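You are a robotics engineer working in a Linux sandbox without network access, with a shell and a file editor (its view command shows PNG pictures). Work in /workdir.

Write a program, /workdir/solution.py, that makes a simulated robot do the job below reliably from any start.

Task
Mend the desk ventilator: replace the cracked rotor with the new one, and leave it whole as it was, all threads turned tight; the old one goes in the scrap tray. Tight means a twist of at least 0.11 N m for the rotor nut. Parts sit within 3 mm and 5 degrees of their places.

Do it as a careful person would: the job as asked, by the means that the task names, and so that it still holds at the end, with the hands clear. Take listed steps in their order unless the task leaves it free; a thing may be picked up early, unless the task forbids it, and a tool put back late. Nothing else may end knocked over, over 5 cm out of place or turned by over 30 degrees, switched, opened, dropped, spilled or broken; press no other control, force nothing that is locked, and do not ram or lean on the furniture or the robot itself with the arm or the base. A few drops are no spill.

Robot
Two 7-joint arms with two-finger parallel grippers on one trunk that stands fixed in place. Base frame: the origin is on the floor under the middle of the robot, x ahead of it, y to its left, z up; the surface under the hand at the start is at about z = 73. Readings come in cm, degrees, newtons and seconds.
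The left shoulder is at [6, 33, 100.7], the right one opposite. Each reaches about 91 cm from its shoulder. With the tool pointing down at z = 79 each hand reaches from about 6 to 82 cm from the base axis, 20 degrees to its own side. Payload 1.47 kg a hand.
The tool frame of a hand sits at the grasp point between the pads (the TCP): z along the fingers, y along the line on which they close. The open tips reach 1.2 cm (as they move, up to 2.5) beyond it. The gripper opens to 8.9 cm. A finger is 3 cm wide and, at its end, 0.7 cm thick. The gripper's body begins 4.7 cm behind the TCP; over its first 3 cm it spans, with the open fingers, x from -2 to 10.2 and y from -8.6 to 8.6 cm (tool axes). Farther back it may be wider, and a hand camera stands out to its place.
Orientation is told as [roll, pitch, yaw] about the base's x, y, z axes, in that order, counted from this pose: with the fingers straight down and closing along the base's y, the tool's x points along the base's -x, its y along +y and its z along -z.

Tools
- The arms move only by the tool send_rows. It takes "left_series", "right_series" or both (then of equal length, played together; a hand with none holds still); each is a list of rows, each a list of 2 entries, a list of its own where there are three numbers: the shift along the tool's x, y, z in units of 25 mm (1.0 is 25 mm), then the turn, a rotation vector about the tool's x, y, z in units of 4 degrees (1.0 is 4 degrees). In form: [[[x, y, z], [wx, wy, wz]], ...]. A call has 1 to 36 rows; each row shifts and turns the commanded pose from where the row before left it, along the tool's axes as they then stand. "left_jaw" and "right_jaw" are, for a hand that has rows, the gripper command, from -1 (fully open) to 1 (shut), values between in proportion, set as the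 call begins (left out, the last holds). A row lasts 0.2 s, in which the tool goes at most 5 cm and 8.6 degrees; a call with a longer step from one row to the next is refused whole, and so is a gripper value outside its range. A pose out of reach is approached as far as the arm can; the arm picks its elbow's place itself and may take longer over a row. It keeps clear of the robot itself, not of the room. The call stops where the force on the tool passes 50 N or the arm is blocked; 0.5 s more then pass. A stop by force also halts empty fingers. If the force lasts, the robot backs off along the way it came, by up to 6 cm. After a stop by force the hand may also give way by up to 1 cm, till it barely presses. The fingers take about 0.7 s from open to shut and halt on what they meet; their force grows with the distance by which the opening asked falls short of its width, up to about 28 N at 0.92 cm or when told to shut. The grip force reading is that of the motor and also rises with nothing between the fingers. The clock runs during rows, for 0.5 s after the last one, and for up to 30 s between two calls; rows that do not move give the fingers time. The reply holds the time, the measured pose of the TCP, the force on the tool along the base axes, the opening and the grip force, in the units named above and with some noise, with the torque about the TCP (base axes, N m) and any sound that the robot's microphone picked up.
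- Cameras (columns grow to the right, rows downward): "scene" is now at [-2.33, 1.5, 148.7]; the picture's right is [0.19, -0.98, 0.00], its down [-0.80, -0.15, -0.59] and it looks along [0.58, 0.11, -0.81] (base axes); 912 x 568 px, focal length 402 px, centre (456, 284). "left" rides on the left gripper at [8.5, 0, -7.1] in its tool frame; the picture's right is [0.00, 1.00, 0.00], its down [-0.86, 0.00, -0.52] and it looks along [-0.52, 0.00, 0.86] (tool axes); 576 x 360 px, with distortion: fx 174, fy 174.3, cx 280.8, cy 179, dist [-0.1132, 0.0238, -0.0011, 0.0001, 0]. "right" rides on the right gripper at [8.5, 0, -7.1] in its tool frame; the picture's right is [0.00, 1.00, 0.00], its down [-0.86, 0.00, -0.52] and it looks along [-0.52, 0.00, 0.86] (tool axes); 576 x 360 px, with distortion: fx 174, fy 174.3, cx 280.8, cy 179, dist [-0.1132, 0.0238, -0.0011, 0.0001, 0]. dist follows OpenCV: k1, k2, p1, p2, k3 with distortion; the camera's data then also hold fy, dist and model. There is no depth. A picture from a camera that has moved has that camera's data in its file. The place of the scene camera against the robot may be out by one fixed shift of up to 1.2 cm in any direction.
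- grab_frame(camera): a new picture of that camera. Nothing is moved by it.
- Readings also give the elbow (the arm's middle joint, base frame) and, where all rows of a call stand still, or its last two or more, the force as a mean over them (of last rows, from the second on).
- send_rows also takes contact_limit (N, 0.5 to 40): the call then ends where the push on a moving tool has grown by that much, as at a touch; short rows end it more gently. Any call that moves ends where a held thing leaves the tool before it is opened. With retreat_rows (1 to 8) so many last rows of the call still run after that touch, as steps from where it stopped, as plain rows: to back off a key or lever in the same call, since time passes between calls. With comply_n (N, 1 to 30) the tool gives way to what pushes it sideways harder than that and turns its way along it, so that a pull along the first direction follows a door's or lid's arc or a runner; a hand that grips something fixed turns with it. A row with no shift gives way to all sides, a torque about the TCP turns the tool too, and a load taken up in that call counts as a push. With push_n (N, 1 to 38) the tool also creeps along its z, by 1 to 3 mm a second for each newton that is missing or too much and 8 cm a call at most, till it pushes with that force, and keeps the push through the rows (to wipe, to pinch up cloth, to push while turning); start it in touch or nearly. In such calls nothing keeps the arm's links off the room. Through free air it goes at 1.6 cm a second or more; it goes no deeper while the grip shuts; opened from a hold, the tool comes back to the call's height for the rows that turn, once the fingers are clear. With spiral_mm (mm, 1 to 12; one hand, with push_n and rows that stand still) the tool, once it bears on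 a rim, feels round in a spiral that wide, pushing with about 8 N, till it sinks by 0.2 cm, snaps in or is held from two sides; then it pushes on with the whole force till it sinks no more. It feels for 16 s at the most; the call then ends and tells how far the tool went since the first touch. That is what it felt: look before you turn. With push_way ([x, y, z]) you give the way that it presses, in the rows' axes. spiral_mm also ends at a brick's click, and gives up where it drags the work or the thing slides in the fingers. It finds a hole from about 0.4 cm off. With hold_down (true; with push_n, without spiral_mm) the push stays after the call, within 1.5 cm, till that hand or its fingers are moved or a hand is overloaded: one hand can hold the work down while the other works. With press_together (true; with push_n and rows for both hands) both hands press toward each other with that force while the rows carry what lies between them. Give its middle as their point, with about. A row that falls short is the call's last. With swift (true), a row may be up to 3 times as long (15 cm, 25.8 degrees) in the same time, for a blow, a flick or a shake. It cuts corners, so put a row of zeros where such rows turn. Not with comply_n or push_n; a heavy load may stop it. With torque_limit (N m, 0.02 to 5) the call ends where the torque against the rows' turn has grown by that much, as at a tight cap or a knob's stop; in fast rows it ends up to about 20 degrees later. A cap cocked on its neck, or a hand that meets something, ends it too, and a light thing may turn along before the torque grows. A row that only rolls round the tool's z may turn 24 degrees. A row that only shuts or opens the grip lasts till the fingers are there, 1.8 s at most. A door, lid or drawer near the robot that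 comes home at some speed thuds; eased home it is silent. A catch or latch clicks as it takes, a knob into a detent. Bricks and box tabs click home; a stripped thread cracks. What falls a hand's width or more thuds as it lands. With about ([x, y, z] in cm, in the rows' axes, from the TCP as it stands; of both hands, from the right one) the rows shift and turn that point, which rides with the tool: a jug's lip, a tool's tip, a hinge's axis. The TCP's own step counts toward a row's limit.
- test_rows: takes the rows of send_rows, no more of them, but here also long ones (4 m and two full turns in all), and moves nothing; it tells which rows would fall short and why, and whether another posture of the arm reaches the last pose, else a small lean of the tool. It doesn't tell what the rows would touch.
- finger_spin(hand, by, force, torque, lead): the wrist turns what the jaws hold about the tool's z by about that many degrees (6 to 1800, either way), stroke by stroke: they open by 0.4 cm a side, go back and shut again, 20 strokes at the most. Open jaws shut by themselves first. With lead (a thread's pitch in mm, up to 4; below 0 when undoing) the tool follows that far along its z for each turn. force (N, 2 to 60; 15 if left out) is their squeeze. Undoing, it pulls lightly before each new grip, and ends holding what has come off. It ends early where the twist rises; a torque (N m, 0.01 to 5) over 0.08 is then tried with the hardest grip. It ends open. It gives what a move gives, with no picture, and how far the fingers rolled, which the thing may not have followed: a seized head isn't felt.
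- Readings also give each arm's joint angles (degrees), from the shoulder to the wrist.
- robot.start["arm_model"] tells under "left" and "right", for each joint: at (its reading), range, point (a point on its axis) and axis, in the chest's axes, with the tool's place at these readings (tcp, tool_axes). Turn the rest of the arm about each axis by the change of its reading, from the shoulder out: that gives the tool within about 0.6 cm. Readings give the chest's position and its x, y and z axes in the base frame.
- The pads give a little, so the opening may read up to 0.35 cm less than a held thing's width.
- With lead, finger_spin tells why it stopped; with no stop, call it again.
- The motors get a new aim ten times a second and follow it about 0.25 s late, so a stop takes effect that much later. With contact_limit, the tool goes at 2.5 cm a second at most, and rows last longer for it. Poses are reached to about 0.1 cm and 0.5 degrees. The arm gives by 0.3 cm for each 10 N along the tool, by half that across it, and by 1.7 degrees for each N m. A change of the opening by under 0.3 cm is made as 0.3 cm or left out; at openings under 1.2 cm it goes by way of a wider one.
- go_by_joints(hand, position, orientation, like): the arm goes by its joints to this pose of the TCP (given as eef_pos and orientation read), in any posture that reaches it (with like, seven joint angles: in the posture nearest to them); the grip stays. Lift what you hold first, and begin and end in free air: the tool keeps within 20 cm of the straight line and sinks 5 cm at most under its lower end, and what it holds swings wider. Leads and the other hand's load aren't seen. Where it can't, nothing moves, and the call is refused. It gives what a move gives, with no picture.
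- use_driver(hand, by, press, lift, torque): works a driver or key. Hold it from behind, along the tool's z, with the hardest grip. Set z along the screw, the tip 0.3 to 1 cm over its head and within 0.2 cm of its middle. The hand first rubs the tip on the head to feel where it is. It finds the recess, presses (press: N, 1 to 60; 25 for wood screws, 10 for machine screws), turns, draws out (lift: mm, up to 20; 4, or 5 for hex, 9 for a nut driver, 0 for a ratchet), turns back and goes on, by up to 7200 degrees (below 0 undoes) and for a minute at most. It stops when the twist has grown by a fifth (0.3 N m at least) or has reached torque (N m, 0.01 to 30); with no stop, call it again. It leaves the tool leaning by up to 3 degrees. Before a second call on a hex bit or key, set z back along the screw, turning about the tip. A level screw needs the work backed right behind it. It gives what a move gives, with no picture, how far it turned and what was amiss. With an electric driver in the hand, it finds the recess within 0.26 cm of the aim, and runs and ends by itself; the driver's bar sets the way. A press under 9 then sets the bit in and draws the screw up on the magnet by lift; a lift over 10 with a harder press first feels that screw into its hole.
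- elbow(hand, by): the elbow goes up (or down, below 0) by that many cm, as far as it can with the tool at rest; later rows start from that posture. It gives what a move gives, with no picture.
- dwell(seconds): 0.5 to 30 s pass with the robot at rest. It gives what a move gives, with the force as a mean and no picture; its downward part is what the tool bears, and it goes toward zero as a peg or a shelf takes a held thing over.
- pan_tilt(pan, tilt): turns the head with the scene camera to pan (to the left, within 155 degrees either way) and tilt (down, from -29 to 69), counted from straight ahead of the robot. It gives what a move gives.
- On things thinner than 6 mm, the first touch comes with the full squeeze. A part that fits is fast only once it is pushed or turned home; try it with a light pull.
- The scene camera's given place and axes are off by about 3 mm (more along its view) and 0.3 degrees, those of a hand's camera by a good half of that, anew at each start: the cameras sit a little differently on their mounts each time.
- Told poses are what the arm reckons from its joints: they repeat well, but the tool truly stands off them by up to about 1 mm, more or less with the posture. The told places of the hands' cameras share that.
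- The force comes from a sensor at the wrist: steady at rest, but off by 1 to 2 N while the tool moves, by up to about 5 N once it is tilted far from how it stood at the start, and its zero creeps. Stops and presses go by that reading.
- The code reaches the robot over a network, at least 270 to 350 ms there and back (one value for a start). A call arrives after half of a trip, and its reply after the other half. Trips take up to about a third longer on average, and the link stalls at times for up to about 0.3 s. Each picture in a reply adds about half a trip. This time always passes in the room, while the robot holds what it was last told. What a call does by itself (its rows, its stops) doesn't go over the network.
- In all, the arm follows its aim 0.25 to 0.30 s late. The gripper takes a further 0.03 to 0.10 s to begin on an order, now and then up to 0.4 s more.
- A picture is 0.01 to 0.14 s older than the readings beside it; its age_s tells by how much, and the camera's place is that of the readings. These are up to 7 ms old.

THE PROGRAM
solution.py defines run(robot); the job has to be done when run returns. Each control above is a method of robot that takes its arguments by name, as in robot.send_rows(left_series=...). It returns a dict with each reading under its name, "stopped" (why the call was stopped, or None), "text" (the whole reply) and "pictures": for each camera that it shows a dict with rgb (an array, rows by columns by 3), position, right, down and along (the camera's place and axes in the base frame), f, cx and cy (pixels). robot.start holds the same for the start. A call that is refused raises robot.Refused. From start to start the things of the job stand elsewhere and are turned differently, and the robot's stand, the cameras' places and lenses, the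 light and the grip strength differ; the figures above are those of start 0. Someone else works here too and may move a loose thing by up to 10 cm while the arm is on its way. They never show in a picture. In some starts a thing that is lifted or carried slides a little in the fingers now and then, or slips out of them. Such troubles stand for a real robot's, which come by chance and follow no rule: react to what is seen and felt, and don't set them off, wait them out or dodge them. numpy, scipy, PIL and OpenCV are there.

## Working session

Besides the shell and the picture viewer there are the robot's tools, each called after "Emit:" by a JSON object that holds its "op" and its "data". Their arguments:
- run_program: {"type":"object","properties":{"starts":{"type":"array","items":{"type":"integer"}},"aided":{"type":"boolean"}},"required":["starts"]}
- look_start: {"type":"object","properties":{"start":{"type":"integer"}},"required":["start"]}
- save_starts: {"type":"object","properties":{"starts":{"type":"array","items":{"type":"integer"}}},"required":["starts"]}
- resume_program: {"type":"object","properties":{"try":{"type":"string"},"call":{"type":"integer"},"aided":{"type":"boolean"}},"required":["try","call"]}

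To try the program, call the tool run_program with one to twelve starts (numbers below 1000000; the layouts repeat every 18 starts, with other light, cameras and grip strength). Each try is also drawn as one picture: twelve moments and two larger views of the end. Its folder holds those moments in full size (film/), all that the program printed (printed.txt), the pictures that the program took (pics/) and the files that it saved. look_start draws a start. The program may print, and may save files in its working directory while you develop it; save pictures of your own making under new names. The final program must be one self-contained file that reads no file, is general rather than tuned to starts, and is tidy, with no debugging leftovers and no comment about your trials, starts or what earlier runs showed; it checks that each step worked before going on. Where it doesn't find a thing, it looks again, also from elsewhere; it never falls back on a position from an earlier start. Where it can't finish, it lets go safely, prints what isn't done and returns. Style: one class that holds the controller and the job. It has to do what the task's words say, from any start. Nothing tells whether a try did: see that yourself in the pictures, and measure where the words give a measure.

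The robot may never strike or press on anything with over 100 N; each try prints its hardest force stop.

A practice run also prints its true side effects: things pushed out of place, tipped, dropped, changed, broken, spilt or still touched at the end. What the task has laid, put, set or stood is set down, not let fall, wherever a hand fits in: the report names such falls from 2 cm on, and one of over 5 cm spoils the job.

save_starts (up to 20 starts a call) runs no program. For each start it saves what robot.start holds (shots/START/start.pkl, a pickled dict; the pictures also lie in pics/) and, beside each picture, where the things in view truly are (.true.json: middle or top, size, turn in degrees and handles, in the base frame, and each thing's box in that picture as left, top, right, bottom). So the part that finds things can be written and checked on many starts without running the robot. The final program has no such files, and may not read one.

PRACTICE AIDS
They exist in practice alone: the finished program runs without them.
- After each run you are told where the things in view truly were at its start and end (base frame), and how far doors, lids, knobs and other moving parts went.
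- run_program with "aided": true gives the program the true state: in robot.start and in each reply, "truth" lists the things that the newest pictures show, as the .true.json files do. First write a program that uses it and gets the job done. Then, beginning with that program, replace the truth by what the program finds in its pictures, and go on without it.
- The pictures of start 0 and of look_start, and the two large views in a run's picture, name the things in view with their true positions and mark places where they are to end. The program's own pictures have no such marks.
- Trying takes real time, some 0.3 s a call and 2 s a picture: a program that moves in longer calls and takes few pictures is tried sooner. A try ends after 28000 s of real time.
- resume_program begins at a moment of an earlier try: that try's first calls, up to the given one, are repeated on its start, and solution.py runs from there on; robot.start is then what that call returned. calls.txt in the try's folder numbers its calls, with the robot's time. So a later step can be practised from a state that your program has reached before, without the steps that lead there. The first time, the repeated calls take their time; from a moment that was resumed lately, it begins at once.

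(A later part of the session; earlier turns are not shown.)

```bash
cd /workdir && sed -n 740,1100p dev/main.py
```

```text
                  if name != part.name and {name, part.name} <= {"left clip", "right clip"}]
        found = []
        for label in np.flatnonzero((areas > 0.4 * part.area) & (areas < 2.2 * part.area)):
            patch = grid[labels == label]
            place = patch.mean(axis=0)
            if np.linalg.norm(place - guess) > within or np.linalg.norm(patch - place, axis=1).max() > 1.4 * part.radius + 1.5:
                continue
            if any(np.linalg.norm(place - other) < 2.5 for other in others):
                continue
            if foot != TABLE or self.lies_on_table(picture, np.append(place, height), part):
                found.append(place)
        return min(found, key=lambda place: np.linalg.norm(place - guess), default=None)

    def lies_on_table(self, picture, point, part):
        """Tell a loose part from things of its colour on the ventilator, on cans and on leaflets."""
        if np.linalg.norm(self.apparent(picture, point, RIM_HEIGHT) - self.centre) < 12.5:
            return False
        ways = self.heading(np.arange(0, 360, 4))
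        inside, outside = (self.mask(self.plan(picture, point[:2] + radii[:, None, None] * ways, point[2]), "table").mean()
                           for radii in (part.radius * np.arange(0.3, 0.6, 0.05), part.radius + np.arange(1.2, 2.4, 0.2)))
        return inside < 0.6 and outside > (0.45 if part.shape else 0.25)

    def see_handle(self, picture, guess, part, foot, within):
        """Where a part is gripped: the middle of its patch, or the bore in a rotor's hub."""
        place = self.see_part(picture, guess, part, foot, within)
        if place is None or "rotor" not in part.name:
            return place
        bore, contrast = self.see_bore(picture, place, foot + part.mark, within=2.2, ring=0.8)
        return bore if contrast > 0.3 else None

    def see_bore(self, picture, guess, height, within, ring):
        """The dot near the guess that differs most from a ring round it, and by how much it is darker."""
        grid = self.grid(guess, within, 0.05)
        around = np.concatenate([[[0, 0]], ring * self.heading(np.arange(0, 360, 45))])
        light = [ndimage.gaussian_filter(np.log(self.plan(picture, grid + aside, height).max(axis=-1) + 8), 3)
                 for aside in around]
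        contrast = np.min(light[1:], axis=0) - light[0]
        return grid[np.unravel_index(contrast.argmax(), contrast.shape)], contrast.max()

    def see_mark(self, pictures, guess, part, foot):
        """Where the lines of sight to a part from two pictures meet."""
        places = [self.see_handle(picture, guess, part, foot, within=12.0) for picture in pictures]
        if any(place is None for place in places):
            return None
        eyes = np.array([picture["position"] for picture in pictures])
        ways = np.column_stack([places, [foot + part.mark] * 2]) - eyes
        lengths = np.linalg.lstsq(ways.T * [1, -1], eyes[1] - eyes[0], rcond=None)[0]
        first, second = eyes + lengths[:, None] * ways
        return (first + second) / 2 if np.linalg.norm(first - second) < 1.0 else None

    def see_face(self, pictures, place, part):
        """A wide part's place, foot and top: upside down, a guard's knob is low and a rotor's blades are high."""
        mark = self.see_mark(pictures, place, part, TABLE)
        raised = 0.0 if mark is None else mark[2] - part.mark - TABLE
        if raised > 1.0:
            return mark[:2], TABLE + raised, UP
        if raised < -1.5:
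            return mark[:2], TABLE, DOWN
        if part.name == NEW_ROTOR.name:
            eye = pictures[1]["position"]
            blades = self.see_part(pictures[1], place, part, TABLE, within=4.0)
            spread = np.linalg.norm(place - eye[:2]) / np.linalg.norm(blades - eye[:2])
            if (eye[2] - TABLE - part.mark) * (spread - 1) < 1.2:
                return place, TABLE, DOWN
        return place, TABLE, UP

    def see_lie(self, pictures, place, part):
        """A small part's place, foot and top: the way of lying that suits all pictures best."""
        lies = [(0, 0), (180, 0)] + [(part.tilt, way) for way in range(0, 360, 10)]
        turns = Rotation.from_euler("yz", lies, degrees=True).as_matrix()
        scores = np.zeros(len(lies))
        for picture in pictures:
            patch = self.see_part(picture, place, part, TABLE, within=1.5)
            if patch is not None:
                fits, middles = zip(*self.match_outlines(picture, patch, part, turns))
                scores += fits
        best = scores.argmax()
        return middles[best] if best else place, TABLE, turns[best][:, 2]

    def match_outlines(self, picture, patch, part, turns):
        """For each turn of a part, how well its outline and its bore suit the patch, and where it then lies."""
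        height, half, cell = TABLE + part.mark, 3.0, 0.05
        grid = self.grid(patch, half, cell)
        seen = ndimage.binary_fill_holes(self.mask(self.plan(picture, grid, height), part.colour))
        circle = self.heading(np.arange(0, 360, 15))
        drums = np.array([[(*(radius * way), level - 1.0) for way in circle for level in (bottom, top)]
                          for bottom, top, radius in part.shape])

        def outline(points):
            drawn = np.zeros(seen.shape, np.uint8)
            for drum in (self.apparent(picture, points, height) - patch + half) / cell:
                cv2.fillConvexPoly(drawn, cv2.convexHull(np.int32(drum[:, ::-1].round())), 1)
            return drawn > 0

        for turn in turns:
            points, top = drums @ turn.T, turn[:, 2]
            middle = np.append(patch, TABLE - points[..., 2].min())
            middle[:2] += patch - grid[outline(points + middle)].mean(axis=0)
            drawn = outline(points + middle)
            fit = (drawn & seen).sum() / (drawn | seen).sum()
            mouth = middle - top
            sight = picture["position"] - mouth
            if sight @ top < -0.3 * np.linalg.norm(sight):
                contrast = self.see_bore(picture, mouth[:2], mouth[2], within=0.4, ring=0.5)[1]
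                fit += 0.06 if contrast > 0.15 else -0.06
            yield fit, middle[:2]

    def see_rim(self, picture, guess):
        """The middle of the ventilator's rim, from its outer edge on the camera's side."""
        ways = self.heading(self.bearing_of(-picture["down"]) + np.arange(-110, 111, 2))
        middles = self.grid(guess, 11.0, 0.25).reshape(-1, 1, 2)
        inner, outer = (self.plan(picture, middles + (RIM_RADIUS + beyond) * ways[::2], RIM_HEIGHT).min(axis=-1)
                        for beyond in (-0.2, 0.35))
        step = np.clip(np.log((inner + 8) / (outer + 8)), -0.6, 0.6).mean(axis=1)
        middle = middles[step.argmax(), 0]
        radii = RIM_RADIUS + np.arange(-0.8, 0.8, 0.02)
        for _ in range(2):
            white = self.plan(picture, middle + radii[:, None, None] * ways, RIM_HEIGHT).min(axis=-1)
            slope = ndimage.gaussian_filter(white, (6, 0.7), order=(1, 0), mode="nearest")
            edge = radii[20:-20][slope[20:-20].argmin(axis=0)]
            fit = least_squares(lambda circle: ways @ circle[:2] + circle[2] - edge, [0, 0, RIM_RADIUS],
                                loss="cauchy", f_scale=0.05)
            middle = middle + fit.x[:2]
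        return middle if step.max() > 0.2 and np.mean(abs(fit.fun) < 0.1) > 0.4 else None

    def see_lug(self, picture, centre):
        """The bearing of the left lug, bare or with its clip on: it is redder than the table behind it."""
        angles, radii = np.arange(45, 135, 0.2), np.arange(10.5, 11.6, 0.1)
        light = np.log(self.plan(picture, centre + radii[:, None, None] * self.heading(angles), RIM_HEIGHT) + 8)
        level = np.median(light[..., 0] - 0.7 * light[..., 1], axis=0)
        labels, count = ndimage.label(level > np.percentile(level, 35) + 0.15)
        spans = [angles[labels == label] for label in range(1, count + 1)]
        bearings = [span.mean() for span in spans if 11 < np.ptp(span) < 22]
        if not bearings and self.bearing is None:
            raise RuntimeError("the ventilator's lug is not in sight")
        return min(bearings, key=lambda bearing: abs(bearing - (self.bearing or 90)), default=self.bearing)

    def see_tray(self, picture, guess, within):
        """The middle of the best match to a dark square of the tray's size."""
        cell, margin = 0.2, 16.0
        grid = self.grid(guess, within + margin, cell)
        dark = np.float32(self.mask(self.plan(picture, grid, TRAY_RIM), "dark"))
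        offsets = self.grid((0, 0), margin, cell)
        best = np.full(2, -1.0)
        for angle in range(0, 90, 5):
            beyond = abs(offsets @ self.heading(np.array([angle, angle + 90])).T).max(axis=-1) - TRAY_WIDTH / 2
            inside, around = beyond < 0, (beyond >= 0) & (beyond < 2.0)
            pattern = np.float32(inside / inside.sum() - around / around.sum())
            best = np.maximum(cv2.matchTemplate(dark, pattern, cv2.TM_CCORR), best if angle else -1)
        peak = np.array(np.unravel_index(best.argmax(), best.shape))
        return guess - within + peak * cell if best.max() > 0.5 else None

    # ---------------------------------------------------------------- geometry

    def peg(self, hand):
        return self.centre + SIDE[hand] * PEG_RADIUS * self.heading(self.bearing) + self.peg_shift[hand]

    @staticmethod
    def heading(angle):
        return np.stack([np.cos(np.radians(angle)), np.sin(np.radians(angle))], axis=-1)

    @staticmethod
    def bearing_of(way):
        return np.degrees(np.arctan2(way[1], way[0]))

    @staticmethod
    def between(first, second):
        return abs((first - second + 180) % 360 - 180)

    def toward_shoulder(self, hand, place):
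        """The yaw at which the wrist joint is centred over a place."""
        return SIDE[hand] * (SIDE[hand] * self.bearing_of(np.subtract(SHOULDER[hand], place[:2])) % 360)

    @staticmethod
    def strain(hand, places, span):
        """How far places lie outside a band round the arm's best reach, or across on the other side."""
        off_reach = abs(np.linalg.norm(places - SHOULDER[hand], axis=-1) - 49.5)
        return np.maximum(0, np.maximum(off_reach, -SIDE[hand] * places[..., 1] - 5.0) - span)

    @staticmethod
    def lean_for(place):
        """How far the left tool has to lean to reach a place."""
        beyond = np.linalg.norm(place - SHOULDER["left"]) - 68.0
        return np.degrees(np.arcsin(np.clip(beyond / 24.0, 0, 0.58)))

    def stance(self, part, place, hands=SIDE, leans=LEANS, wanted=None):
        """The hand, yaw and lean that reach a part on the table with ease and keep off everything else."""
        def cost(choice):
            hand, yaw, lean = choice
            axes = self.axes(yaw, lean)
            point = np.append(place - 1.6 * axes[:2, 2], TABLE + part.grip)
            swept = point + (HAND - np.linspace(0, ENTRY, 8)[:, None, None] * UP) @ axes.T
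            spots, heights = swept[..., :2], swept[..., 2] - TABLE
            off_lugs = np.min([np.linalg.norm(spots - self.peg(side), axis=-1) for side in SIDE], axis=0)
            off_axis = np.minimum(np.linalg.norm(spots - self.centre, axis=-1), off_lugs + RIM_RADIUS - LUG_RADIUS)
            lack = 3 * max(0.0, np.max(np.interp(heights, *OUTLINE) + 1.5 - off_axis))
            lack += max(0.0, spots[..., 1].max() - max(self.centre[1] + 35.0, place[1] + 7.0))
            lack += self.strain(hand, point[:2] - 24.0 * axes[:2, 2], 17.0)
            if part.shape:
                lack += (self.room(spots[0]) < 0.4) @ np.interp(heights[0], (1.0, 9.0, 14.0), (1.0, 0.3, 0.0))
            usual = SIDE[hand] * min(abs(YAW[hand]), abs(self.toward_shoulder(hand, place)) + 120)
            askew = self.between(yaw, usual if wanted is None else wanted)
            return lack + abs(lean) / 20 + askew / 200 + 0.5 * (hand != part.hand)
        return min(((hand, SIDE[hand] * yaw, lean) for hand in hands for lean in leans for yaw in range(0, 331, 15)
                    if abs(yaw - abs(self.toward_shoulder(hand, place))) < 160), key=cost)

    @classmethod
    def axes(cls, yaw, lean=0.0, toward=None):
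        """The tool's axes, pointing down, with the wrist leaning toward a bearing (the yaw's own)."""
        hinge = np.append(cls.heading((yaw if toward is None else toward) + 90), 0)
        turn = Rotation.from_rotvec(np.radians(lean) * hinge) * Rotation.from_euler("z", yaw, degrees=True)
        return turn.as_matrix() * [-1, 1, -1]

    def pose(self, hand):
        turn = Rotation.from_euler("xyz", self.state[hand + "_orientation"], degrees=True)
        return np.array(self.state[hand + "_eef_pos"], float), turn.as_matrix() * [-1, 1, -1]

    # ---------------------------------------------------------------- moving

    def call(self, control, **arguments):
        self.state = getattr(self.robot, control)(**arguments)
        for hand in filter(self.held.get, SIDE):
            self.check_grip(hand, self.held[hand])

    def send(self, hand, rows, **options):
        self.call("send_rows", **{hand + "_series": rows}, **options)

    def jaw(self, hand, gap):
        if abs(self.state[hand + "_finger_gap"] - gap) > 0.3:
            self.send(hand, [STILL], **{hand + "_jaw": 1 - gap / 4.44})

    def move(self, hand, point, axes=None, step=2.5, **options):
        """Go straight to a pose; only a move with a contact limit may be stopped short."""
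        start, frame = self.pose(hand)
        way = np.subtract(point, start)
        turn = Rotation.from_matrix(frame.T @ (frame if axes is None else axes)).as_rotvec()
        count = int(min(36, max(1, np.ceil(np.linalg.norm(way) / step), np.ceil(np.linalg.norm(turn) / 0.11))))
        rows = [[(way @ frame @ Rotation.from_rotvec(turn * i / count).as_matrix() / count / 2.5).tolist(),
                 (np.degrees(turn) / count / 4).tolist()] for i in range(count)]
        self.send(hand, rows, **options)
        if self.state["stopped"] and "contact_limit" not in options:
            self.yaw[hand] = None
            raise RuntimeError(self.state["stopped"])

    def shift(self, hand, up, step):
        self.move(hand, self.pose(hand)[0] + [0, 0, up], step=step)

    def back_off(self, hand, distance):
        point, axes = self.pose(hand)
        self.move(hand, point - distance * axes[:, 2], step=1.0)

    def approach(self, hand, point):
        """Go to a point near the work, ready to stop at a touch."""
        if np.linalg.norm(self.pose(hand)[0] - point) > 0.25:
            self.move(hand, point, self.aim[hand], step=0.5, contact_limit=8)
            if self.state["stopped"]:
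                raise RuntimeError(f"the {hand} hand met something on its way")

    def settle(self, hand, point):
        """Approach a point and take out what is left of the error."""
        self.approach(hand, point)
        for _ in range(2):
            error = np.subtract(point, self.pose(hand)[0])
            if np.linalg.norm(error) > 1.0:
                raise RuntimeError(f"the {hand} hand does not reach its place")
            if np.linalg.norm(error[:2]) < 0.06:
                break
            self.move(hand, point - 0.3 * error)

    def touch(self, hand, lowest):
        self.move(hand, (*self.pose(hand)[0][:2], lowest), step=0.2, contact_limit=2.5)
        if not self.state["stopped"]:
            raise RuntimeError("nothing was felt under the hand")

    def rise(self, hand):
        """Go up to carrying height; what reaches in under the ventilator's rim is drawn out first."""
        if self.pressing[hand] and not self.held[hand]:
            self.release(hand)
        self.ease(hand)
        point, axes = self.pose(hand)
        if point[2] < RIM_HEIGHT - 2.5:
            out = point[:2] - self.centre
            reach = max(ENTRY * np.linalg.norm(axes[:2, 2]), self.held[hand].radius if self.held[hand] else 0)
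            lack = (PEG_RADIUS + LUG_RADIUS + reach) / np.linalg.norm(out) - 1
            if lack > 0:
                self.move(hand, point + np.append(lack * out, 4.0), step=1.0)
        up = CARRY - self.pose(hand)[0][2]
        if up > 1.0:
            self.shift(hand, up, step=2.0)

    def travel(self, hand, place, yaw, lean=0.0, stay_low=False):
        """Go over a place at carrying height; a wide turn of the wrist is made at the resting place."""
        if self.yaw[hand] is None or abs(yaw - self.yaw[hand]) > 50:
            self.rest(hand)
            self.swing(hand, yaw)
        self.yaw[hand], self.aim[hand] = yaw, self.axes(yaw, lean)
        if np.linalg.norm(self.pose(hand)[0][:2] - place) > 1.0:
            self.rise(hand)
        elif stay_low:
            return
        self.move(hand, (*place, np.clip(self.pose(hand)[0][2], CARRY, CARRY + 2)), self.aim[hand])

    def at_rest(self, hand):
        return np.linalg.norm(self.pose(hand)[0] - REST[hand]) < 1.0

    def rest(self, hand):
        """Go to the resting place; by the joints if the posture is unknown or the elbow would swing out."""
        if not self.at_rest(hand):
            self.rise(hand)
            shoulder_turn, _, arm_twist = self.state[hand + "_joint angles"][:3]
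            if self.yaw[hand] is not None and max(shoulder_turn, abs(arm_twist)) < 50:
                self.move(hand, REST[hand], self.axes(self.yaw[hand]))
                return
            self.yaw[hand] = None
            try:
                self.swing(hand, YAW[hand])
            except self.robot.Refused:
                self.move(hand, REST[hand], self.axes(self.bearing_of(self.pose(hand)[1][:, 1]) - 90))
                self.swing(hand, YAW[hand])

    def swing(self, hand, yaw):
        """Take up a yaw at the resting place, with the elbow up and the wrist well within its range."""
        if yaw != self.yaw[hand] or not self.at_rest(hand):
            middle = abs(self.toward_shoulder(hand, REST[hand]))
            self.call("go_by_joints", hand=hand, position=list(REST[hand]),
                      orientation=[0, 0, (yaw + 180) % 360 - 180],
                      like=[180 - middle, -16, 0, 122, 0, 75, SIDE[hand] * yaw - middle])
            self.yaw[hand] = yaw


def run(robot):
    VentilatorMender(robot).run()
```

```bash
cd /workdir && cat dev/log.py; echo ------; cat dev/fumble.py; echo ------; cat dev/mkres.py; echo -----; cat dev/rep.py; echo -----; cat dev/mp.py; echo ----; cat dev/ed.py; ls runs | tail -30
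```

```text
import pickle, sys
_log=open('log.txt','w'); _print=print
def print(*a):
    _print(*a,file=_log,flush=True)
    if str(a[0]).startswith(('Setback','Not done','Done')): _print(*a)
NAMES={'left clip':'guard clip','right clip':'guard clip','guard':'front guard','nut':'rotor nut','old rotor':'cracked rotor','new rotor':'new rotor'}
class Logged(VentilatorMender):
    n=0; truth=None; ncall=0
    def __init__(s, robot):
        super().__init__(robot); s.known={}; s.note(robot.start)
    def note(s, r):
        if not r.get('truth'): return
        new=r['truth']; keep=[]
        for t in s.truth or []:
            same=[n for n in new if n['name']==t['name']]
            if not same or (t['name']=='guard clip' and len(same)==1 and abs(same[0]['centre'][1]-t['centre'][1])>8): keep.append(t)
        s.truth=new+keep
    def true_xy(s, name, near=None):
        out=[]
        for t in s.truth or []:
            if t['name']==name:
                c=np.array(t.get('centre') or t['top'],float)
                if 'rotor' in name and 'nut' not in name: c[:2]-=0.6*s.heading(t['yaw'])
                out.append((c,t))
        if not out: return None,None
        return min(out,key=lambda o:0 if near is None else np.linalg.norm(o[0][:2]-near[:2]))
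    def call(s, control, **a):
        s.state=getattr(s.robot,control)(**a); s.ncall+=1; s.note(s.state)
        L=s.state; h=a.get('hand') or ('right' if 'right_series' in a else 'left')
        fr=[f.name for f in __import__('traceback').extract_stack()[:-1] if f.name not in('send','call','move','run','attempt','<module>') and hasattr(s,f.name)]
        opts={k:v for k,v in a.items() if k in('push_n','spiral_mm','by','torque')}
        extra=[l[:110] for l in L['text'].split('\n') if not l.startswith(('t:','left_','right_','chest','head','left joints','right joints','stops so'))]
        extra=['TOUCH' if 'changed by as much' in l else l for l in extra]
        p=s.held[h]; inh=''
        if p and s.truth:
            c,t=s.true_xy(NAMES[p.name],s.pose(h)[0])
            if c is not None: inh=' inhand %s tilt %s'%(np.round((c-s.pose(h)[0])@s.pose(h)[1],2).tolist(),t.get('tilt'))
        print(f"#{s.ncall} {L['t']} {'>'.join(fr)} {h[0]} {opts or ''} p={L[h+'_eef_pos']} o={L[h+'_orientation']} F={L[h+'_force']} Tz={L[h+'_wrist_torque'][2]} gap={L[h+'_finger_gap']} J={[round(j) for j in L[h+'_joint angles']]} E={round(L[h+'_elbow'][1])}{inh} {extra or ''}".replace(', ',','))
        for hand in filter(s.held.get, SIDE): s.check_grip(hand, s.held[hand])
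    def picture(s, camera):
        real=s.robot
        class Tap:
            def grab_frame(_, camera):
                s.reply=real.grab_frame(camera=camera); return s.reply
        s.robot=Tap()
        try: pic=super().picture(camera)
        finally: s.robot=real
        s.ncall+=1; s.note(s.reply); s.n+=1
        fr=[f.name for f in __import__('traceback').extract_stack()[:-1] if f.name not in('run','attempt','<module>') and hasattr(s,f.name)]
        raw=dict(s.reply['pictures'][camera]); rgb=raw.pop('rgb')
        raw['png']=cv2.imencode('.png',rgb)[1]
        pickle.dump(dict(pic=raw,cam=camera,where=fr,truth=s.reply.get('truth'),shift=s.camera_shift.get(camera),centre=s.centre,places=s.places,state={k:v for k,v in s.state.items() if k not in('pictures','truth','arm_model')}),open(f'p{s.n:03d}.pkl','wb'))
        print(f"#{s.ncall} PIC {s.n} {camera} {'>'.join(fr)}")
        for t in s.reply.get('truth') or []:
            if t['name']=='guard clip':
                old=s.known.setdefault('clips',[]); c=np.array(t['centre'])
                if not any(np.linalg.norm(o-c)<0.3 for o in old[-3:]): print('      CLIP',t['centre'],t['tilt']); old.append(c)
                continue
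            if 'centre' not in t and t['name']!='scrap': continue
            c=np.array(t.get('centre') or t['top']); k=t['name']
            if k in NAMES.values() or k in('scrap','desk ventilator'):
                o=s.known.get(k)
                if o is not None and (np.linalg.norm(o[0]-c)>0.25 or (k=='desk ventilator' and abs(o[1]-t['yaw'])>1)): print('      CHANGED',k,o[0].tolist(),o[1],'->',c.tolist(),t['yaw'],t.get('tilt'))
                s.known[k]=(c,t['yaw'])
        return pic
    def see_lie(s,pictures,place,part):
        m,foot,top=super().see_lie(pictures,place,part)
        c,t=s.true_xy(NAMES[part.name],place)
        print('      LIE',part.name,m.round(2),top.round(2),'true',None if c is None else (c.tolist(),t['tilt'],t['yaw']))
        return m,foot,top
    def see_face(s,pictures,place,part):
        r=super().see_face(pictures,place,part); c,t=s.true_xy(NAMES[part.name],place)
        print('      FACE',part.name,r,'true',None if c is None else (c.tolist(),t.get('tilt'))); return r
    def see_mark(s,pictures,guess,part,foot):
        m=super().see_mark(pictures,guess,part,foot); c,t=s.true_xy(NAMES[part.name],guess)
        print('      MARK',part.name,None if m is None else m.round(2),'true',None if c is None else (c.tolist(),t.get('tilt'))); return m
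    def find_loose(s,part):
        f=super().find_loose(part); c,t=s.true_xy(NAMES[part.name],f.place)
        print('      FIND',part.name,f.hand,round(f.yaw),f.lean,f.place.round(2),round(f.foot,2),np.round(f.top,1),'true',None if c is None else (c.tolist(),t.get('tilt'))); return f
Main=Logged
def run(robot):
    Main(robot).run()
------

class Fumble(Logged):
    """Practice only: opens the jaws somewhere along chosen carries."""
    STEPS={'take the left clip off':('left clip',1),'take the right clip off':('right clip',1),'take the guard off':('guard',1),'unscrew the nut':('nut',1),
           'put the old rotor in the scrap tray':('old rotor',1),'fit the new rotor':('new rotor',-1),'screw the nut on tight':('nut',-1),'fit the guard':('guard',-1),
           'fit the left clip':('left clip',-1),'fit the right clip':('right clip',-1)}
    armed=None
    def run(s):
        s.rng=np.random.default_rng(int(abs(sum(s.state['left_joint angles'])*10))+SEED)
        names=list(s.STEPS); s.chosen={names[i] for i in s.rng.choice(10,COUNT,replace=False,p=np.array(WEIGHTS)/sum(WEIGHTS))}
        super().run()
    def attempt(s,name,step):
        s.armed=None
        if name in s.chosen: s.armed=(*s.STEPS[name], s.rng.uniform(2,7) if s.rng.random()<0.45 else s.rng.uniform(7,22))
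        ok=super().attempt(name,step)
        if name in s.chosen: print('Setback-test',name,'OK' if ok else 'FAILED','(no drop)' if s.armed else '')
        s.armed=None
        return ok
    def move(s,hand,point,axes=None,step=2.5,**o):
        part=s.held[hand]
        if part and s.armed and part.name==s.armed[0]:
            seat=np.append(s.peg(hand) if 'clip' in part.name else s.centre, part.seat+part.grip)
            start=s.pose(hand)[0]
            for f in np.linspace(0,1,60):
                p=start+f*(np.array(point)-start)
                if (np.linalg.norm(p-seat)-s.armed[2])*s.armed[1]>=0:
                    s.armed=None
                    super().move(hand,p,axes if f>0.5 else None,step,**o)
                    s.held[hand]=None
                    s.send(hand,[STILL],**{hand+'_jaw':1-(part.width+2.5)/4.44})
                    s.send(hand,[STILL]*6)
                    r=s.pose(hand)[0]-np.append(s.centre,TABLE)
                    s.picture(hand)
                    c,t=s.true_xy(NAMES[part.name],np.array(s.pose(hand)[0]))
                    print('Setback-drop',part.name,'call',s.ncall,'from r=%.1f b=%.0f z=%.1f'%(np.hypot(*r[:2]),s.bearing_of(r)%360,r[2]),
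                          '-> r=%.1f b=%.0f z=%.1f tilt %s'%(np.linalg.norm(c[:2]-s.centre),s.bearing_of(c[:2]-s.centre)%360,c[2]-TABLE,t.get('tilt')))
                    s.places[part.name]=s.pose(hand)[0][:2]; s.slipped.add(part.name)
                    raise RuntimeError(f'the {part.name} is not in the fingers')
        super().move(hand,point,axes,step,**o)
Main=Fumble
------
import sys,pickle,glob,numpy as np
# mkres.py run:last_pic:first_step[:last_step] ... -> solution.py that resumes the job (case chosen by the robot's time)
cases={}
for spec in sys.argv[1:]:
    run,last,first,*end=spec.split(':'); sh={}
    for i in range(1,int(last)+1):
        d=pickle.load(open(f'/workdir/runs/{run}/p{i:03d}.pkl','rb'))
        if d['shift'] is not None: sh[d['cam']]=d['shift'].tolist()
    cases[d['state']['t']]=(int(first),int(end[0]) if end else None,d['centre'].tolist(),sh,{k:v.tolist() for k,v in d['places'].items()})
    print(run,[l.split()[0] for l in open(f'/workdir/runs/{run}/log.txt') if f' PIC {last} ' in l],d['state']['t'])
src=open('/workdir/dev/main.py').read().replace('        while steps and self.attempt','        steps=steps[self.FIRST:self.LAST]\n        while steps and self.attempt')
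src+=open('/workdir/dev/log.py').read()+f'''
CASES={cases}
class Resumed(Logged):
    def run(s):
        s.FIRST,s.LAST,centre,sh,places=CASES[min(CASES,key=lambda t:abs(t-s.state['t']+0.3))]
        s.centre=np.array(centre); s.bearing=90.
        s.camera_shift={{k:np.array(v) for k,v in sh.items()}}
        s.places={{k:np.array(v) for k,v in places.items()}}
        s.slipped={{[None,'left clip','right clip','guard','nut','old rotor','new rotor','nut','guard','left clip','right clip'][s.FIRST]}}
        s.let_go()
        super().run()
Main=Resumed
'''
open('/workdir/solution.py','w').write(src)
-----
import sys,glob,re,numpy as np
# rep.py run_glob [v]: compact report
for f in sorted(glob.glob(f'/workdir/runs/{sys.argv[1]}/log.txt')):
    print('==',f.split('/')[-2]); E=0; n=''; hot=False
    for l in open(f):
        l=l.rstrip()
        m=re.match(r'#(\d+) ',l)
        if m: n=m[1]
        if l.startswith(('Setback','Not done','Done')): print(n,l[:200]); hot=hot or 'Setback' in l; hot=hot and not l.startswith('Setback-test')
        elif len(sys.argv)>2 and re.match(r' +(FIND|MARK|FACE)',l): print(n,l.strip()[:170])
        elif 'CHANGED desk' in l and len(sys.argv)>2: print(n,l.strip())
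        m=re.search(r'F=(\[.*?\])',l)
        if m and np.linalg.norm(eval(m[1]))>9 and 'press' not in l and 'spiral' not in l: print('   FORCE',re.sub(r' [oJ]=\[.*?\]','',l)[:200])
        m=re.search(r' l .*E=(\d+)',l)
        if m: E=max(E,int(m[1]))
    print('   calls',n,'max left elbow y',E)
-----
import sys,cv2,numpy as np
sys.path.insert(0,'/workdir/dev')
from pk import load
# mp.py cols width run:pic[:x0,y0,x1,y1] ... -> /tmp/a.png
cols,W=int(sys.argv[1]),int(sys.argv[2]); ims=[]
for a in sys.argv[3:]:
    r,n,*c=a.split(':'); im=load(f'/workdir/runs/{r}/p{int(n):03d}.pkl')['pic']['rgb'][...,::-1]
    if c: x0,y0,x1,y1=map(int,c[0].split(',')); im=im[y0:y1,x0:x1]
    im=cv2.resize(np.ascontiguousarray(im),(W,W*5//8),interpolation=cv2.INTER_CUBIC); cv2.putText(im,f'{r} {n}',(2,12),0,0.45,(0,255,255),1); ims.append(im)
ims+=[ims[0]*0]*(-len(ims)%cols)
cv2.imwrite('/tmp/a.png',np.vstack([np.hstack(ims[i:i+cols]) for i in range(0,len(ims),cols)]))
----
import re
class Ed:
    def __init__(s,f='/workdir/dev/main.py'): s.f=f; s.s=open(f).read()
    def rep(s,a,b):
        assert s.s.count(a)==1,(s.s.count(a),a); s.s=s.s.replace(a,b)
    def method(s,name,new):
        m=re.search(r'(    @\w+\n)?    def %s\(.*?(?=\n    (def |@|# ---)|\n\ndef run)'%name,s.s,re.S)
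        assert m,name
        s.s=s.s[:m.start()]+new.strip('\n')+'\n'+s.s[m.end():] if new else s.s[:m.start()]+s.s[m.end()+1:]
    def save(s): compile(s.s,s.f,'exec'); open(s.f,'w').write(s.s)
037_start12
037_start13
037_start2
037_start4
037_start5
037_start6
037_start7
037_start8
037_start9
038_start13
039_start13
040_start4
041_start7
042_start9
043_start7
044_start0
045_start6
046_start12
047_start0
047_start1
047_start10
047_start11
047_start13
047_start14
047_start15
047_start2
047_start3
047_start4
047_start5
047_start8
```

```bash
cd /workdir && ls runs/047_start3 | head -20; awk '/^(29[0-9]|30[0-9]|31[0-9]|32[0-9]|33[0-9]) /' runs/047_start3/log.txt | cut -c1-260 | head -80; head -5 runs/047_start3/log.txt | cut -c1-250
```

```text
calls.txt
film.png
log.txt
p001.pkl
p002.pkl
p003.pkl
p004.pkl
p005.pkl
p006.pkl
p007.pkl
p008.pkl
p009.pkl
p010.pkl
p011.pkl
p012.pkl
p013.pkl
p014.pkl
p015.pkl
p016.pkl
p017.pkl
#1 6.2 find_ventilator>swing l  p=[44.02,22.0,104.05] o=[-0.3,0.2,-90.1] F=[0.2,0.0,0.3] Tz=0.0 gap=8.88 J=[14,-16,2,121,0,75,106] E=34 
#2 11.6 find_ventilator>swing r  p=[43.97,-42.0,103.97] o=[-0.2,0.0,90.0] F=[0.5,0.1,0.2] Tz=0.0 gap=8.88 J=[-14,-17,0,123,0,74,76] E=-32 
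#3 13.2 find_ventilator>look_around>scene l  p=[44.01,22.01,104.04] o=[-0.3,0.1,-90.2] F=[0.2,-0.1,0.2] Tz=0.0 gap=8.88 J=[14,-16,1,121,0,75,106] E=34 
#4 PIC 1 scene find_ventilator>look_around>scene
      CLIP [59.0, 8.8, 87.2] 0
```

```bash
cd /workdir && cat > dev/ll.sh <<'EOF'
#!/bin/bash
# ll.sh run from to [width]
awk -v a=$2 -v b=$3 '/^#[0-9]+ /{n=substr($1,2)+0} n>=a&&n<=b' /workdir/runs/$1/log.txt | sed -E 's/ J=\[[^]]*\]//; s/ Tz=[^ ]*//' | cut -c1-${4:-220}
EOF
chmod +x dev/ll.sh; dev/ll.sh 047_start3 292 356
```

```text
#292 835.0 fit_new_rotor>survey>measure>travel>swing l  p=[43.99,22.02,104.04] o=[-0.1,0.0,-89.9] F=[-0.3,-0.1,0.0] gap=5.01 E=34 
#293 838.3 fit_new_rotor>survey>measure>travel l  p=[58.84,-2.0,96.95] o=[-0.1,0.1,-90.0] F=[-0.1,-0.4,0.3] gap=5.01 E=23 
#294 839.7 fit_new_rotor>survey>measure>jaw l  p=[58.83,-2.01,96.91] o=[-0.1,0.0,-90.0] F=[-0.3,-0.3,0.1] gap=6.0 E=23 
#295 841.8 fit_new_rotor>survey>measure>approach l  p=[58.97,-1.97,94.45] o=[0.3,0.1,-90.0] F=[-0.1,0.0,0.1] gap=6.0 E=23 
#296 PIC 55 left fit_new_rotor>survey>measure
#297 PIC 56 scene fit_new_rotor>pick_up>make_ready>find_loose>find_loose>look_around>scene
#298 846.7 fit_new_rotor>pick_up>make_ready>find_loose>find_loose>examine>travel>rest l  p=[44.04,22.02,104.03] o=[0.1,-0.1,-90.0] F=[-0.2,-0.5,0.0] gap=6.0 E=34 
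#299 849.0 fit_new_rotor>pick_up>make_ready>find_loose>find_loose>examine>travel>swing l  p=[44.04,21.97,104.06] o=[0.1,0.0,-150.2] F=[-0.2,0.0,0.0] gap=6.0 E=34 
#300 850.7 fit_new_rotor>pick_up>make_ready>find_loose>find_loose>examine>travel l  p=[48.03,23.4,96.88] o=[0.0,-0.1,-150.0] F=[0.3,0.1,0.2] gap=6.0 E=33 
#301 PIC 57 left fit_new_rotor>pick_up>make_ready>find_loose>find_loose>examine
#302 852.8 fit_new_rotor>pick_up>make_ready>find_loose>find_loose>examine>sight>measure>travel l  p=[52.16,26.7,96.94] o=[0.1,-0.1,-150.0] F=[-0.1,0.1,0.1] gap=6.0 E=32 
#303 858.9 fit_new_rotor>pick_up>make_ready>find_loose>find_loose>examine>sight>measure>approach l  p=[52.08,26.68,84.13] o=[0.0,-0.1,-150.0] F=[-0.2,-0.4,0.2] gap=6.0 E=31 
#304 PIC 58 left fit_new_rotor>pick_up>make_ready>find_loose>find_loose>examine>sight>measure
      FIND new rotor left 210 0 [52.16 26.76] 73.0 [0 0 1] true ([52.13697731192655, 26.7607235722205, 74.4], 0)
#305 861.0 fit_new_rotor>pick_up>grip>jaw l  p=[52.09,26.68,84.15] o=[0.1,0.0,-150.0] F=[-0.2,-0.3,0.3] gap=5.4 E=31 
#306 863.7 fit_new_rotor>pick_up>grip>settle>approach l  p=[52.16,26.74,79.74] o=[0.1,-0.1,-150.0] F=[0.0,0.2,0.0] gap=5.4 E=31 
#307 865.9 fit_new_rotor>pick_up>grip l  p=[52.17,26.79,77.26] o=[0.1,-0.1,-150.0] F=[-0.1,0.0,0.2] gap=5.4 E=30 
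#308 867.5 fit_new_rotor>pick_up>grip>jaw l  p=[52.16,26.78,77.29] o=[-0.2,0.1,-149.8] F=[-0.2,0.3,0.1] gap=3.39 E=30 
#309 869.4 fit_new_rotor>pick_up>take>rise>shift l  p=[52.12,26.77,87.66] o=[-0.2,0.1,-149.8] F=[-0.3,-0.1,0.0] gap=0.0 E=32 inhand [0.02,0.02,13.26] tilt 0 ['stopped in row 6 (left hand): the held thing left the tool; t
Setback in 'fit the new rotor': the new rotor is not in the fingers
#310 870.9 let_go>withdraw>release>jaw l  p=[52.15,26.76,87.66] o=[-0.2,0.1,-149.8] F=[-0.3,0.0,0.0] gap=1.59 E=32 
#311 872.5 let_go>withdraw>release>back_off l  p=[52.11,26.76,90.69] o=[-0.2,0.1,-149.8] F=[-0.2,0.1,-0.3] gap=1.59 E=32 
#312 874.2 let_go>rest>rise>shift l  p=[52.12,26.77,94.98] o=[-0.2,0.1,-149.8] F=[-0.3,0.1,-0.5] gap=1.59 E=32 
#313 876.4 let_go>rest l  p=[43.9,21.98,103.94] o=[-0.2,0.2,-149.8] F=[-0.2,0.0,-0.1] gap=1.59 E=34 
#314 878.7 fit_new_rotor>survey>measure>travel>swing l  p=[43.99,22.0,104.01] o=[-0.2,0.0,-90.1] F=[-0.1,0.1,-0.2] gap=1.59 E=34 
#315 881.9 fit_new_rotor>survey>measure>travel l  p=[59.07,-1.99,97.1] o=[0.3,0.2,-90.0] F=[-0.5,-0.3,0.1] gap=1.59 E=22 
#316 883.5 fit_new_rotor>survey>measure>jaw l  p=[59.01,-1.97,97.03] o=[0.2,0.1,-90.0] F=[-0.3,-0.4,-0.5] gap=6.03 E=23 
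#317 885.7 fit_new_rotor>survey>measure>approach l  p=[58.9,-1.99,94.38] o=[0.2,0.1,-90.0] F=[0.1,-0.3,0.1] gap=6.03 E=23 
#318 PIC 59 left fit_new_rotor>survey>measure
#319 PIC 60 scene fit_new_rotor>pick_up>make_ready>find_loose>find_loose>look_around>scene
#320 890.2 fit_new_rotor>pick_up>make_ready>find_loose>find_loose>examine>travel>rest l  p=[43.88,22.01,103.96] o=[-0.2,-0.3,-90.0] F=[-0.5,0.3,-0.5] gap=6.03 E=34 
#321 892.6 fit_new_rotor>pick_up>make_ready>find_loose>find_loose>examine>travel>swing l  p=[43.98,22.0,103.94] o=[0.0,0.0,-150.2] F=[-0.1,-0.2,0.1] gap=6.03 E=34 
#322 894.4 fit_new_rotor>pick_up>make_ready>find_loose>find_loose>examine>travel l  p=[48.09,23.36,97.11] o=[0.0,0.0,-150.0] F=[-0.4,0.2,0.1] gap=6.03 E=33 
#323 PIC 61 left fit_new_rotor>pick_up>make_ready>find_loose>find_loose>examine
#324 896.6 fit_new_rotor>pick_up>make_ready>find_loose>find_loose>examine>sight>measure>travel l  p=[52.04,26.8,96.99] o=[0.0,0.0,-149.7] F=[-0.2,-0.3,0.2] gap=6.03 E=32 
#325 902.8 fit_new_rotor>pick_up>make_ready>find_loose>find_loose>examine>sight>measure>approach l  p=[52.03,26.77,83.97] o=[-0.1,0.0,-150.2] F=[-0.3,0.1,0.1] gap=6.03 E=31 
#326 PIC 62 left fit_new_rotor>pick_up>make_ready>find_loose>find_loose>examine>sight>measure
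      MARK new rotor [52.04 26.78 75.65] true ([52.144708572938484, 26.820444504226558, 74.4], 0)
      FACE new rotor (array([52.13075432, 26.79898715]), 73.0, (0, 0, 1)) true ([52.144708572938484, 26.820444504226558, 74.4], 0)
      FIND new rotor left 210 0 [52.13 26.8 ] 73.0 [0 0 1] true ([52.144708572938484, 26.820444504226558, 74.4], 0)
#327 905.0 fit_new_rotor>pick_up>grip>jaw l  p=[52.02,26.77,83.97] o=[0.0,0.0,-150.2] F=[-0.2,-0.2,0.2] gap=5.37 E=31 
#328 907.7 fit_new_rotor>pick_up>grip>settle>approach l  p=[52.09,26.84,79.7] o=[-0.1,0.0,-149.7] F=[-0.3,0.0,0.0] gap=5.37 E=31 
#329 909.8 fit_new_rotor>pick_up>grip l  p=[52.12,26.77,77.18] o=[-0.1,0.0,-149.7] F=[-0.2,-0.3,-0.2] gap=5.37 E=30 
#330 911.4 fit_new_rotor>pick_up>grip>jaw l  p=[52.13,26.77,77.2] o=[0.0,0.0,-149.7] F=[-0.3,-0.5,0.0] gap=3.27 E=30 
#331 914.1 fit_new_rotor>pick_up>take>rise>shift l  p=[52.03,26.79,95.09] o=[-0.1,0.0,-149.7] F=[-0.1,0.3,-0.5] gap=3.27 E=32 inhand [0.03,-0.01,2.79] tilt 0 
#332 916.3 fit_new_rotor>insert>travel>rest l  p=[43.98,21.97,104.01] o=[0.0,0.0,-150.2] F=[-0.6,-0.2,0.2] gap=0.0 E=34 inhand [-0.21,1.32,29.21] tilt 6 ['heard: thud','stopped in row 6 (left hand): the held thing left t
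Setback in 'fit the new rotor': the new rotor is not in the fingers
#333 918.6 fit_new_rotor>survey>measure>travel>swing l  p=[43.98,21.97,104.02] o=[0.0,-0.1,-90.1] F=[-0.2,-0.2,-0.1] gap=0.0 E=33 
#334 921.9 fit_new_rotor>survey>measure>travel l  p=[59.03,-1.86,96.89] o=[-0.1,0.0,-89.6] F=[-0.3,0.1,0.2] gap=0.0 E=23 
#335 923.7 fit_new_rotor>survey>measure>jaw l  p=[58.96,-1.84,96.84] o=[-0.1,0.0,-89.7] F=[-0.2,0.5,0.1] gap=6.0 E=23 
#336 925.6 fit_new_rotor>survey>measure>approach l  p=[58.92,-1.88,94.47] o=[-0.1,0.0,-90.2] F=[-0.1,0.0,-0.1] gap=6.0 E=23 
#337 PIC 63 left fit_new_rotor>survey>measure
      CHANGED new rotor [52.3, 27.4, 74.4] 75.0 -> [44.7, 20.9, 74.4] 80.0 0
#338 PIC 64 scene fit_new_rotor>pick_up>make_ready>find_loose>find_loose>look_around>scene
#339 929.8 fit_new_rotor>pick_up>make_ready>find_loose>find_loose>examine>travel l  p=[44.61,14.65,94.95] o=[-0.1,-0.1,-90.2] F=[0.0,0.5,0.0] gap=6.0 E=32 
#340 PIC 65 left fit_new_rotor>pick_up>make_ready>find_loose>find_loose>examine
#341 932.0 fit_new_rotor>pick_up>make_ready>find_loose>find_loose>examine>sight>measure>travel l  p=[44.56,20.22,95.03] o=[0.4,0.0,-89.8] F=[-0.1,-0.1,-0.4] gap=6.0 E=33 
#342 937.3 fit_new_rotor>pick_up>make_ready>find_loose>find_loose>examine>sight>measure>approach l  p=[44.55,20.26,84.05] o=[-0.1,0.0,-89.7] F=[-0.2,0.0,0.2] gap=6.0 E=31 
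#343 PIC 66 left fit_new_rotor>pick_up>make_ready>find_loose>find_loose>examine>sight>measure
      MARK new rotor [44.57 20.24 75.6 ] true ([44.595811093399846, 20.309115348192673, 74.4], 0)
      FACE new rotor (array([44.59594522, 20.35756714]), 73.0, (0, 0, 1)) true ([44.595811093399846, 20.309115348192673, 74.4], 0)
      FIND new rotor left 270 0 [44.6  20.36] 73.0 [0 0 1] true ([44.595811093399846, 20.309115348192673, 74.4], 0)
#344 939.4 fit_new_rotor>pick_up>grip>jaw l  p=[44.55,20.26,84.08] o=[-0.1,0.0,-90.2] F=[-0.2,0.0,0.2] gap=5.31 E=31 
#345 942.2 fit_new_rotor>pick_up>grip>settle>approach l  p=[44.6,20.32,79.68] o=[-0.2,0.0,-89.7] F=[-0.2,0.3,-0.1] gap=5.31 E=31 
#346 944.1 fit_new_rotor>pick_up>grip l  p=[44.63,20.43,77.15] o=[-0.2,0.0,-89.7] F=[-0.7,0.2,0.1] gap=5.31 E=30 
#347 945.4 fit_new_rotor>pick_up>grip>jaw l  p=[44.63,20.43,77.17] o=[-0.1,0.0,-89.7] F=[-0.6,0.2,0.1] gap=3.33 E=30 
#348 948.2 fit_new_rotor>pick_up>take>rise>shift l  p=[44.64,20.4,94.95] o=[-0.2,0.0,-89.7] F=[0.0,-0.1,-0.3] gap=3.33 E=33 inhand [-0.09,-0.04,2.75] tilt 0 
#349 951.4 fit_new_rotor>insert>travel l  p=[58.84,-2.04,95.03] o=[0.1,0.2,-90.2] F=[-0.2,-0.1,-0.3] gap=3.33 E=23 inhand [-0.06,0.04,2.73] tilt 0 
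#350 953.8 fit_new_rotor>insert>settle>approach l  p=[58.96,-1.95,91.78] o=[0.1,0.2,-90.2] F=[0.1,-0.1,-0.2] gap=3.33 E=23 inhand [-0.05,0.02,2.78] tilt 0 
#351 955.1 fit_new_rotor>insert>settle>approach l  p=[58.93,-1.96,91.78] o=[0.1,0.2,-89.7] F=[0.1,0.2,0.0] gap=5.85 E=23 
#352 957.3 fit_new_rotor>insert>settle>approach l  p=[58.93,-1.96,91.77] o=[0.0,0.2,-89.7] F=[0.1,0.1,0.1] gap=5.85 E=23 
#353 PIC 67 left fit_new_rotor>insert>settle>approach>move
      CHANGED new rotor [44.7, 20.9, 74.4] 80.0 -> [59.0, -1.3, 83.6] 76.0 0
Setback-drop new rotor call 353 from r=0.0 b=1 z=18.8 -> r=0.1 b=121 z=10.6 tilt 0
Setback in 'fit the new rotor': the new rotor is not in the fingers
#354 959.2 let_go>withdraw>release>jaw l  p=[58.93,-1.96,91.77] o=[0.0,0.2,-89.7] F=[0.1,0.1,0.0] gap=7.44 E=23 
#355 961.0 let_go>withdraw>release>back_off l  p=[58.97,-1.98,94.73] o=[0.1,0.2,-89.7] F=[-0.2,0.1,0.0] gap=7.44 E=23 
#356 964.4 let_go>rest l  p=[43.95,22.1,103.89] o=[0.3,-0.4,-90.2] F=[0.1,0.0,-0.3] gap=7.44 E=34 
```

```bash
cd /workdir && grep -l "" runs/*/log.txt | while read f; do grep -H "held thing left" $f | sed -E 's/ J=\[[^]]*\]//; s/ Tz=[^ ]*//; s/F=\[[^]]*\]//; s/runs\///; s/\/log.txt//' | cut -c1-170; done; ls runs/*/log.txt | wc -l
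```

```text
026_start11:#104 232.6 take_guard_off>shift l  p=[59.03,-1.95,93.34] o=[0.0,0.0,-89.6]  gap=1.45 ['stopped in row 5 (left hand): the held thing left the tool; the command
026_start11:Setback in 'take the guard off': stopped in row 5 (left hand): the held thing left the tool; the commanded pose is now the measured one
026_start3:#88 209.7 take_clip_off>put_aside>park>set_down r  p=[41.01,-29.02,84.18] o=[0.2,0.1,90.1]  gap=0.0 inhand [4.95,8.38,9.82] tilt 107 ['stopped in row 5 (right 
026_start3:#89 210.6 let_go>release>jaw l  p=[44.13,22.01,104.05] o=[-0.2,0.3,-90.1]  gap=3.21 ['stopped in row 1 (right hand): the held thing left the tool; the commande
032_start14:#60 152.1 take_clip_off>put_aside>park>set_down l  p=[40.04,3.94,79.13] o=[-0.2,0.0,-104.9]  gap=0.0 inhand [1.84,4.76,4.61] tilt 133 ['stopped in row 11 (lef
032_start14:#213 500.6 take_clip_off>put_aside>park>travel l  p=[40.0,3.97,96.96] o=[0.4,0.1,-105.0]  gap=0.0 inhand [-4.31,5.44,21.99] tilt 138 ['heard: thud','stopped i
032_start3:#248 900.0 fit_guard>pick_up>take>rise>shift l  p=[35.0,-14.11,88.65] o=[0.4,-0.1,-120.1]  gap=0.0 inhand [-1.16,0.24,13.25] tilt 0 ['stopped in row 5 (left ha
033_start18:#110 256.9 take_guard_off>put_aside>park>travel l  p=[45.6,-8.98,95.01] o=[0.3,0.0,-104.1]  gap=0.0 ['stopped in row 7 (left hand): the held thing left the to
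033_start24:#110 256.1 take_guard_off>put_aside>park>travel l  p=[53.5,-2.16,95.07] o=[0.2,0.0,-96.6]  gap=0.0 ['stopped in row 5 (left hand): the held thing left the too
033_start34:#323 1027.3 fit_clip>pick_up>take>rise>shift r  p=[40.54,-27.12,94.99] o=[0.0,0.0,89.8]  gap=0.0 ['heard: thud','stopped in row 10 (right hand): the held thin
033_start34:#373 1149.2 fit_clip>pick_up>move_tumbled>tip>set_down r  p=[38.86,-21.36,84.3] o=[-0.1,50.0,117.2]  gap=0.0 ['heard: thud','stopped in row 5 (right hand): th
036_start18:#28 313.8 take_guard_off>put_aside>pick_up>find_loose>lay_flat>park>set_down>touch l  p=[30.52,-16.89,80.29] o=[0.1,0.1,-119.7]  gap=0.0 inhand [0.12,0.24,4.8
037_start13:#170 621.9 scrap_old_rotor>shift l  p=[59.26,2.47,89.77] o=[0.0,6.7,150.2]  gap=0.0 ['stopped in row 7 (left hand): the held thing left the tool; the commande
037_start13:Setback in 'put the old rotor in the scrap tray': stopped in row 7 (left hand): the held thing left the tool; the commanded pose is now the measured one
037_start7:#110 257.2 take_guard_off>put_aside>park>travel l  p=[52.99,2.55,94.87] o=[0.4,0.2,-100.5]  gap=0.0 inhand [-1.18,-2.1,11.95] tilt 82 ['stopped in row 6 (left 
037_start8:#253 789.5 fit_new_rotor>pick_up>take>rise>shift l  p=[39.71,23.71,92.21] o=[0.2,-0.1,-120.1]  gap=0.0 inhand [0.7,-0.11,17.81] tilt 1 ['stopped in row 8 (left
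041_start7:#37 345.4 let_go>rest r  p=[54.83,-15.83,107.95] o=[5.3,88.4,-85.2]  gap=0.0 E=-35 ['stopped in row 1 (right hand): the held thing left the tool; the commanded
041_start7:Setback in clearing the right hand: stopped in row 1 (right hand): the held thing left the tool; the commanded pose is now the measured one
047_start0:#538 1433.1 unscrew_nut>put_aside>pick_up>take>rise>shift l  p=[44.05,21.98,84.08] o=[0.0,-0.1,-105.0]  gap=0.0 E=32 inhand [-0.05,0.07,10.08] tilt 0 ['stopped
047_start13:#282 603.5 take_clip_off>put_aside>pick_up>make_ready>fetch>take>rise>shift l  p=[60.32,21.77,88.98] o=[-0.1,-14.6,-104.9]  gap=0.0 E=32 inhand [5.28,-9.12,13
047_start15:#157 376.3 take_clip_off>put_aside>pick_up>make_ready>move_tumbled>take>rise>shift r  p=[43.15,-24.52,91.71] o=[0.0,0.4,135.0]  gap=0.0 E=-32 inhand [-21.45,-
047_start15:#247 596.1 take_clip_off>put_aside>park>free_place>rest r  p=[43.91,-37.67,101.76] o=[0.0,0.2,90.2]  gap=0.0 E=-31 inhand [-7.65,-4.22,27.73] tilt 0 ['heard: 
047_start15:#285 681.1 take_clip_off>put_aside>park>set_down r  p=[44.88,-24.13,84.21] o=[0.3,0.1,90.1]  gap=0.0 E=-32 inhand [2.03,12.23,10.08] tilt 5 ['heard: thud','st
047_start15:#387 893.9 take_guard_off>put_aside>pick_up>make_ready>find_loose>find_loose>lay_flat>fetch>take>rise>shift l  p=[50.9,-3.46,93.33] o=[0.3,59.5,-153.2]  gap=0
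047_start15:#411 941.2 take_guard_off>put_aside>pick_up>make_ready>find_loose>find_loose>lay_flat>fetch>take>rise>shift l  p=[50.06,-2.84,94.14] o=[-0.5,59.5,-157.2]  gap
047_start15:#536 1395.1 fit_new_rotor>insert>travel>rest l  p=[43.78,25.91,100.24] o=[0.1,-0.1,-150.2]  gap=0.0 E=34 inhand [1.45,-3.06,25.73] tilt 1 ['heard: thud','stop
047_start3:#205 646.3 scrap_old_rotor>make_ready>fetch>take>rise>shift l  p=[60.32,-0.84,94.59] o=[0.0,-0.3,-137.9]  gap=0.0 E=24 inhand [0.7,0.28,10.29] tilt 21 ['stoppe
047_start3:#309 869.4 fit_new_rotor>pick_up>take>rise>shift l  p=[52.12,26.77,87.66] o=[-0.2,0.1,-149.8]  gap=0.0 E=32 inhand [0.02,0.02,13.26] tilt 0 ['stopped in row 6 
047_start3:#332 916.3 fit_new_rotor>insert>travel>rest l  p=[43.98,21.97,104.01] o=[0.0,0.0,-150.2]  gap=0.0 E=34 inhand [-0.21,1.32,29.21] tilt 6 ['heard: thud','stopped
047_start8:#331 918.1 scrap_old_rotor>take>shift l  p=[28.14,3.02,82.57] o=[0.0,0.1,126.4]  gap=0.0 E=30 ['stopped in row 12 (left hand): the held thing left the tool; th
047_start8:Setback in 'put the old rotor in the scrap tray': stopped in row 12 (left hand): the held thing left the tool; the commanded pose is now the measured one
047_start8:#460 1346.3 fit_guard>pick_up>take>rise>shift l  p=[34.91,-13.56,90.2] o=[0.2,0.1,-119.7]  gap=0.0 E=22 inhand [-0.25,-0.16,14.8] tilt 0 ['stopped in row 6 (le
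047_start8:#478 1381.8 fit_guard>pick_up>take>rise>shift l  p=[36.03,-13.92,92.52] o=[0.1,0.1,-119.9]  gap=0.0 E=22 inhand [-0.5,-1.29,17.12] tilt 0 ['stopped in row 7 (l
047_start8:#496 1418.2 fit_guard>insert>travel l  p=[49.06,-5.97,94.99] o=[-0.1,0.1,-90.8]  gap=0.0 E=22 inhand [-7.96,-14.22,19.6] tilt 0 ['stopped in row 8 (left hand):
047_start8:#517 1457.0 fit_guard>pick_up>make_ready>find_loose>find_loose>lay_flat>fetch>take>rise>shift l  p=[46.39,-7.57,91.26] o=[-0.1,59.5,-154.3]  gap=0.11 E=17 inha
68
```

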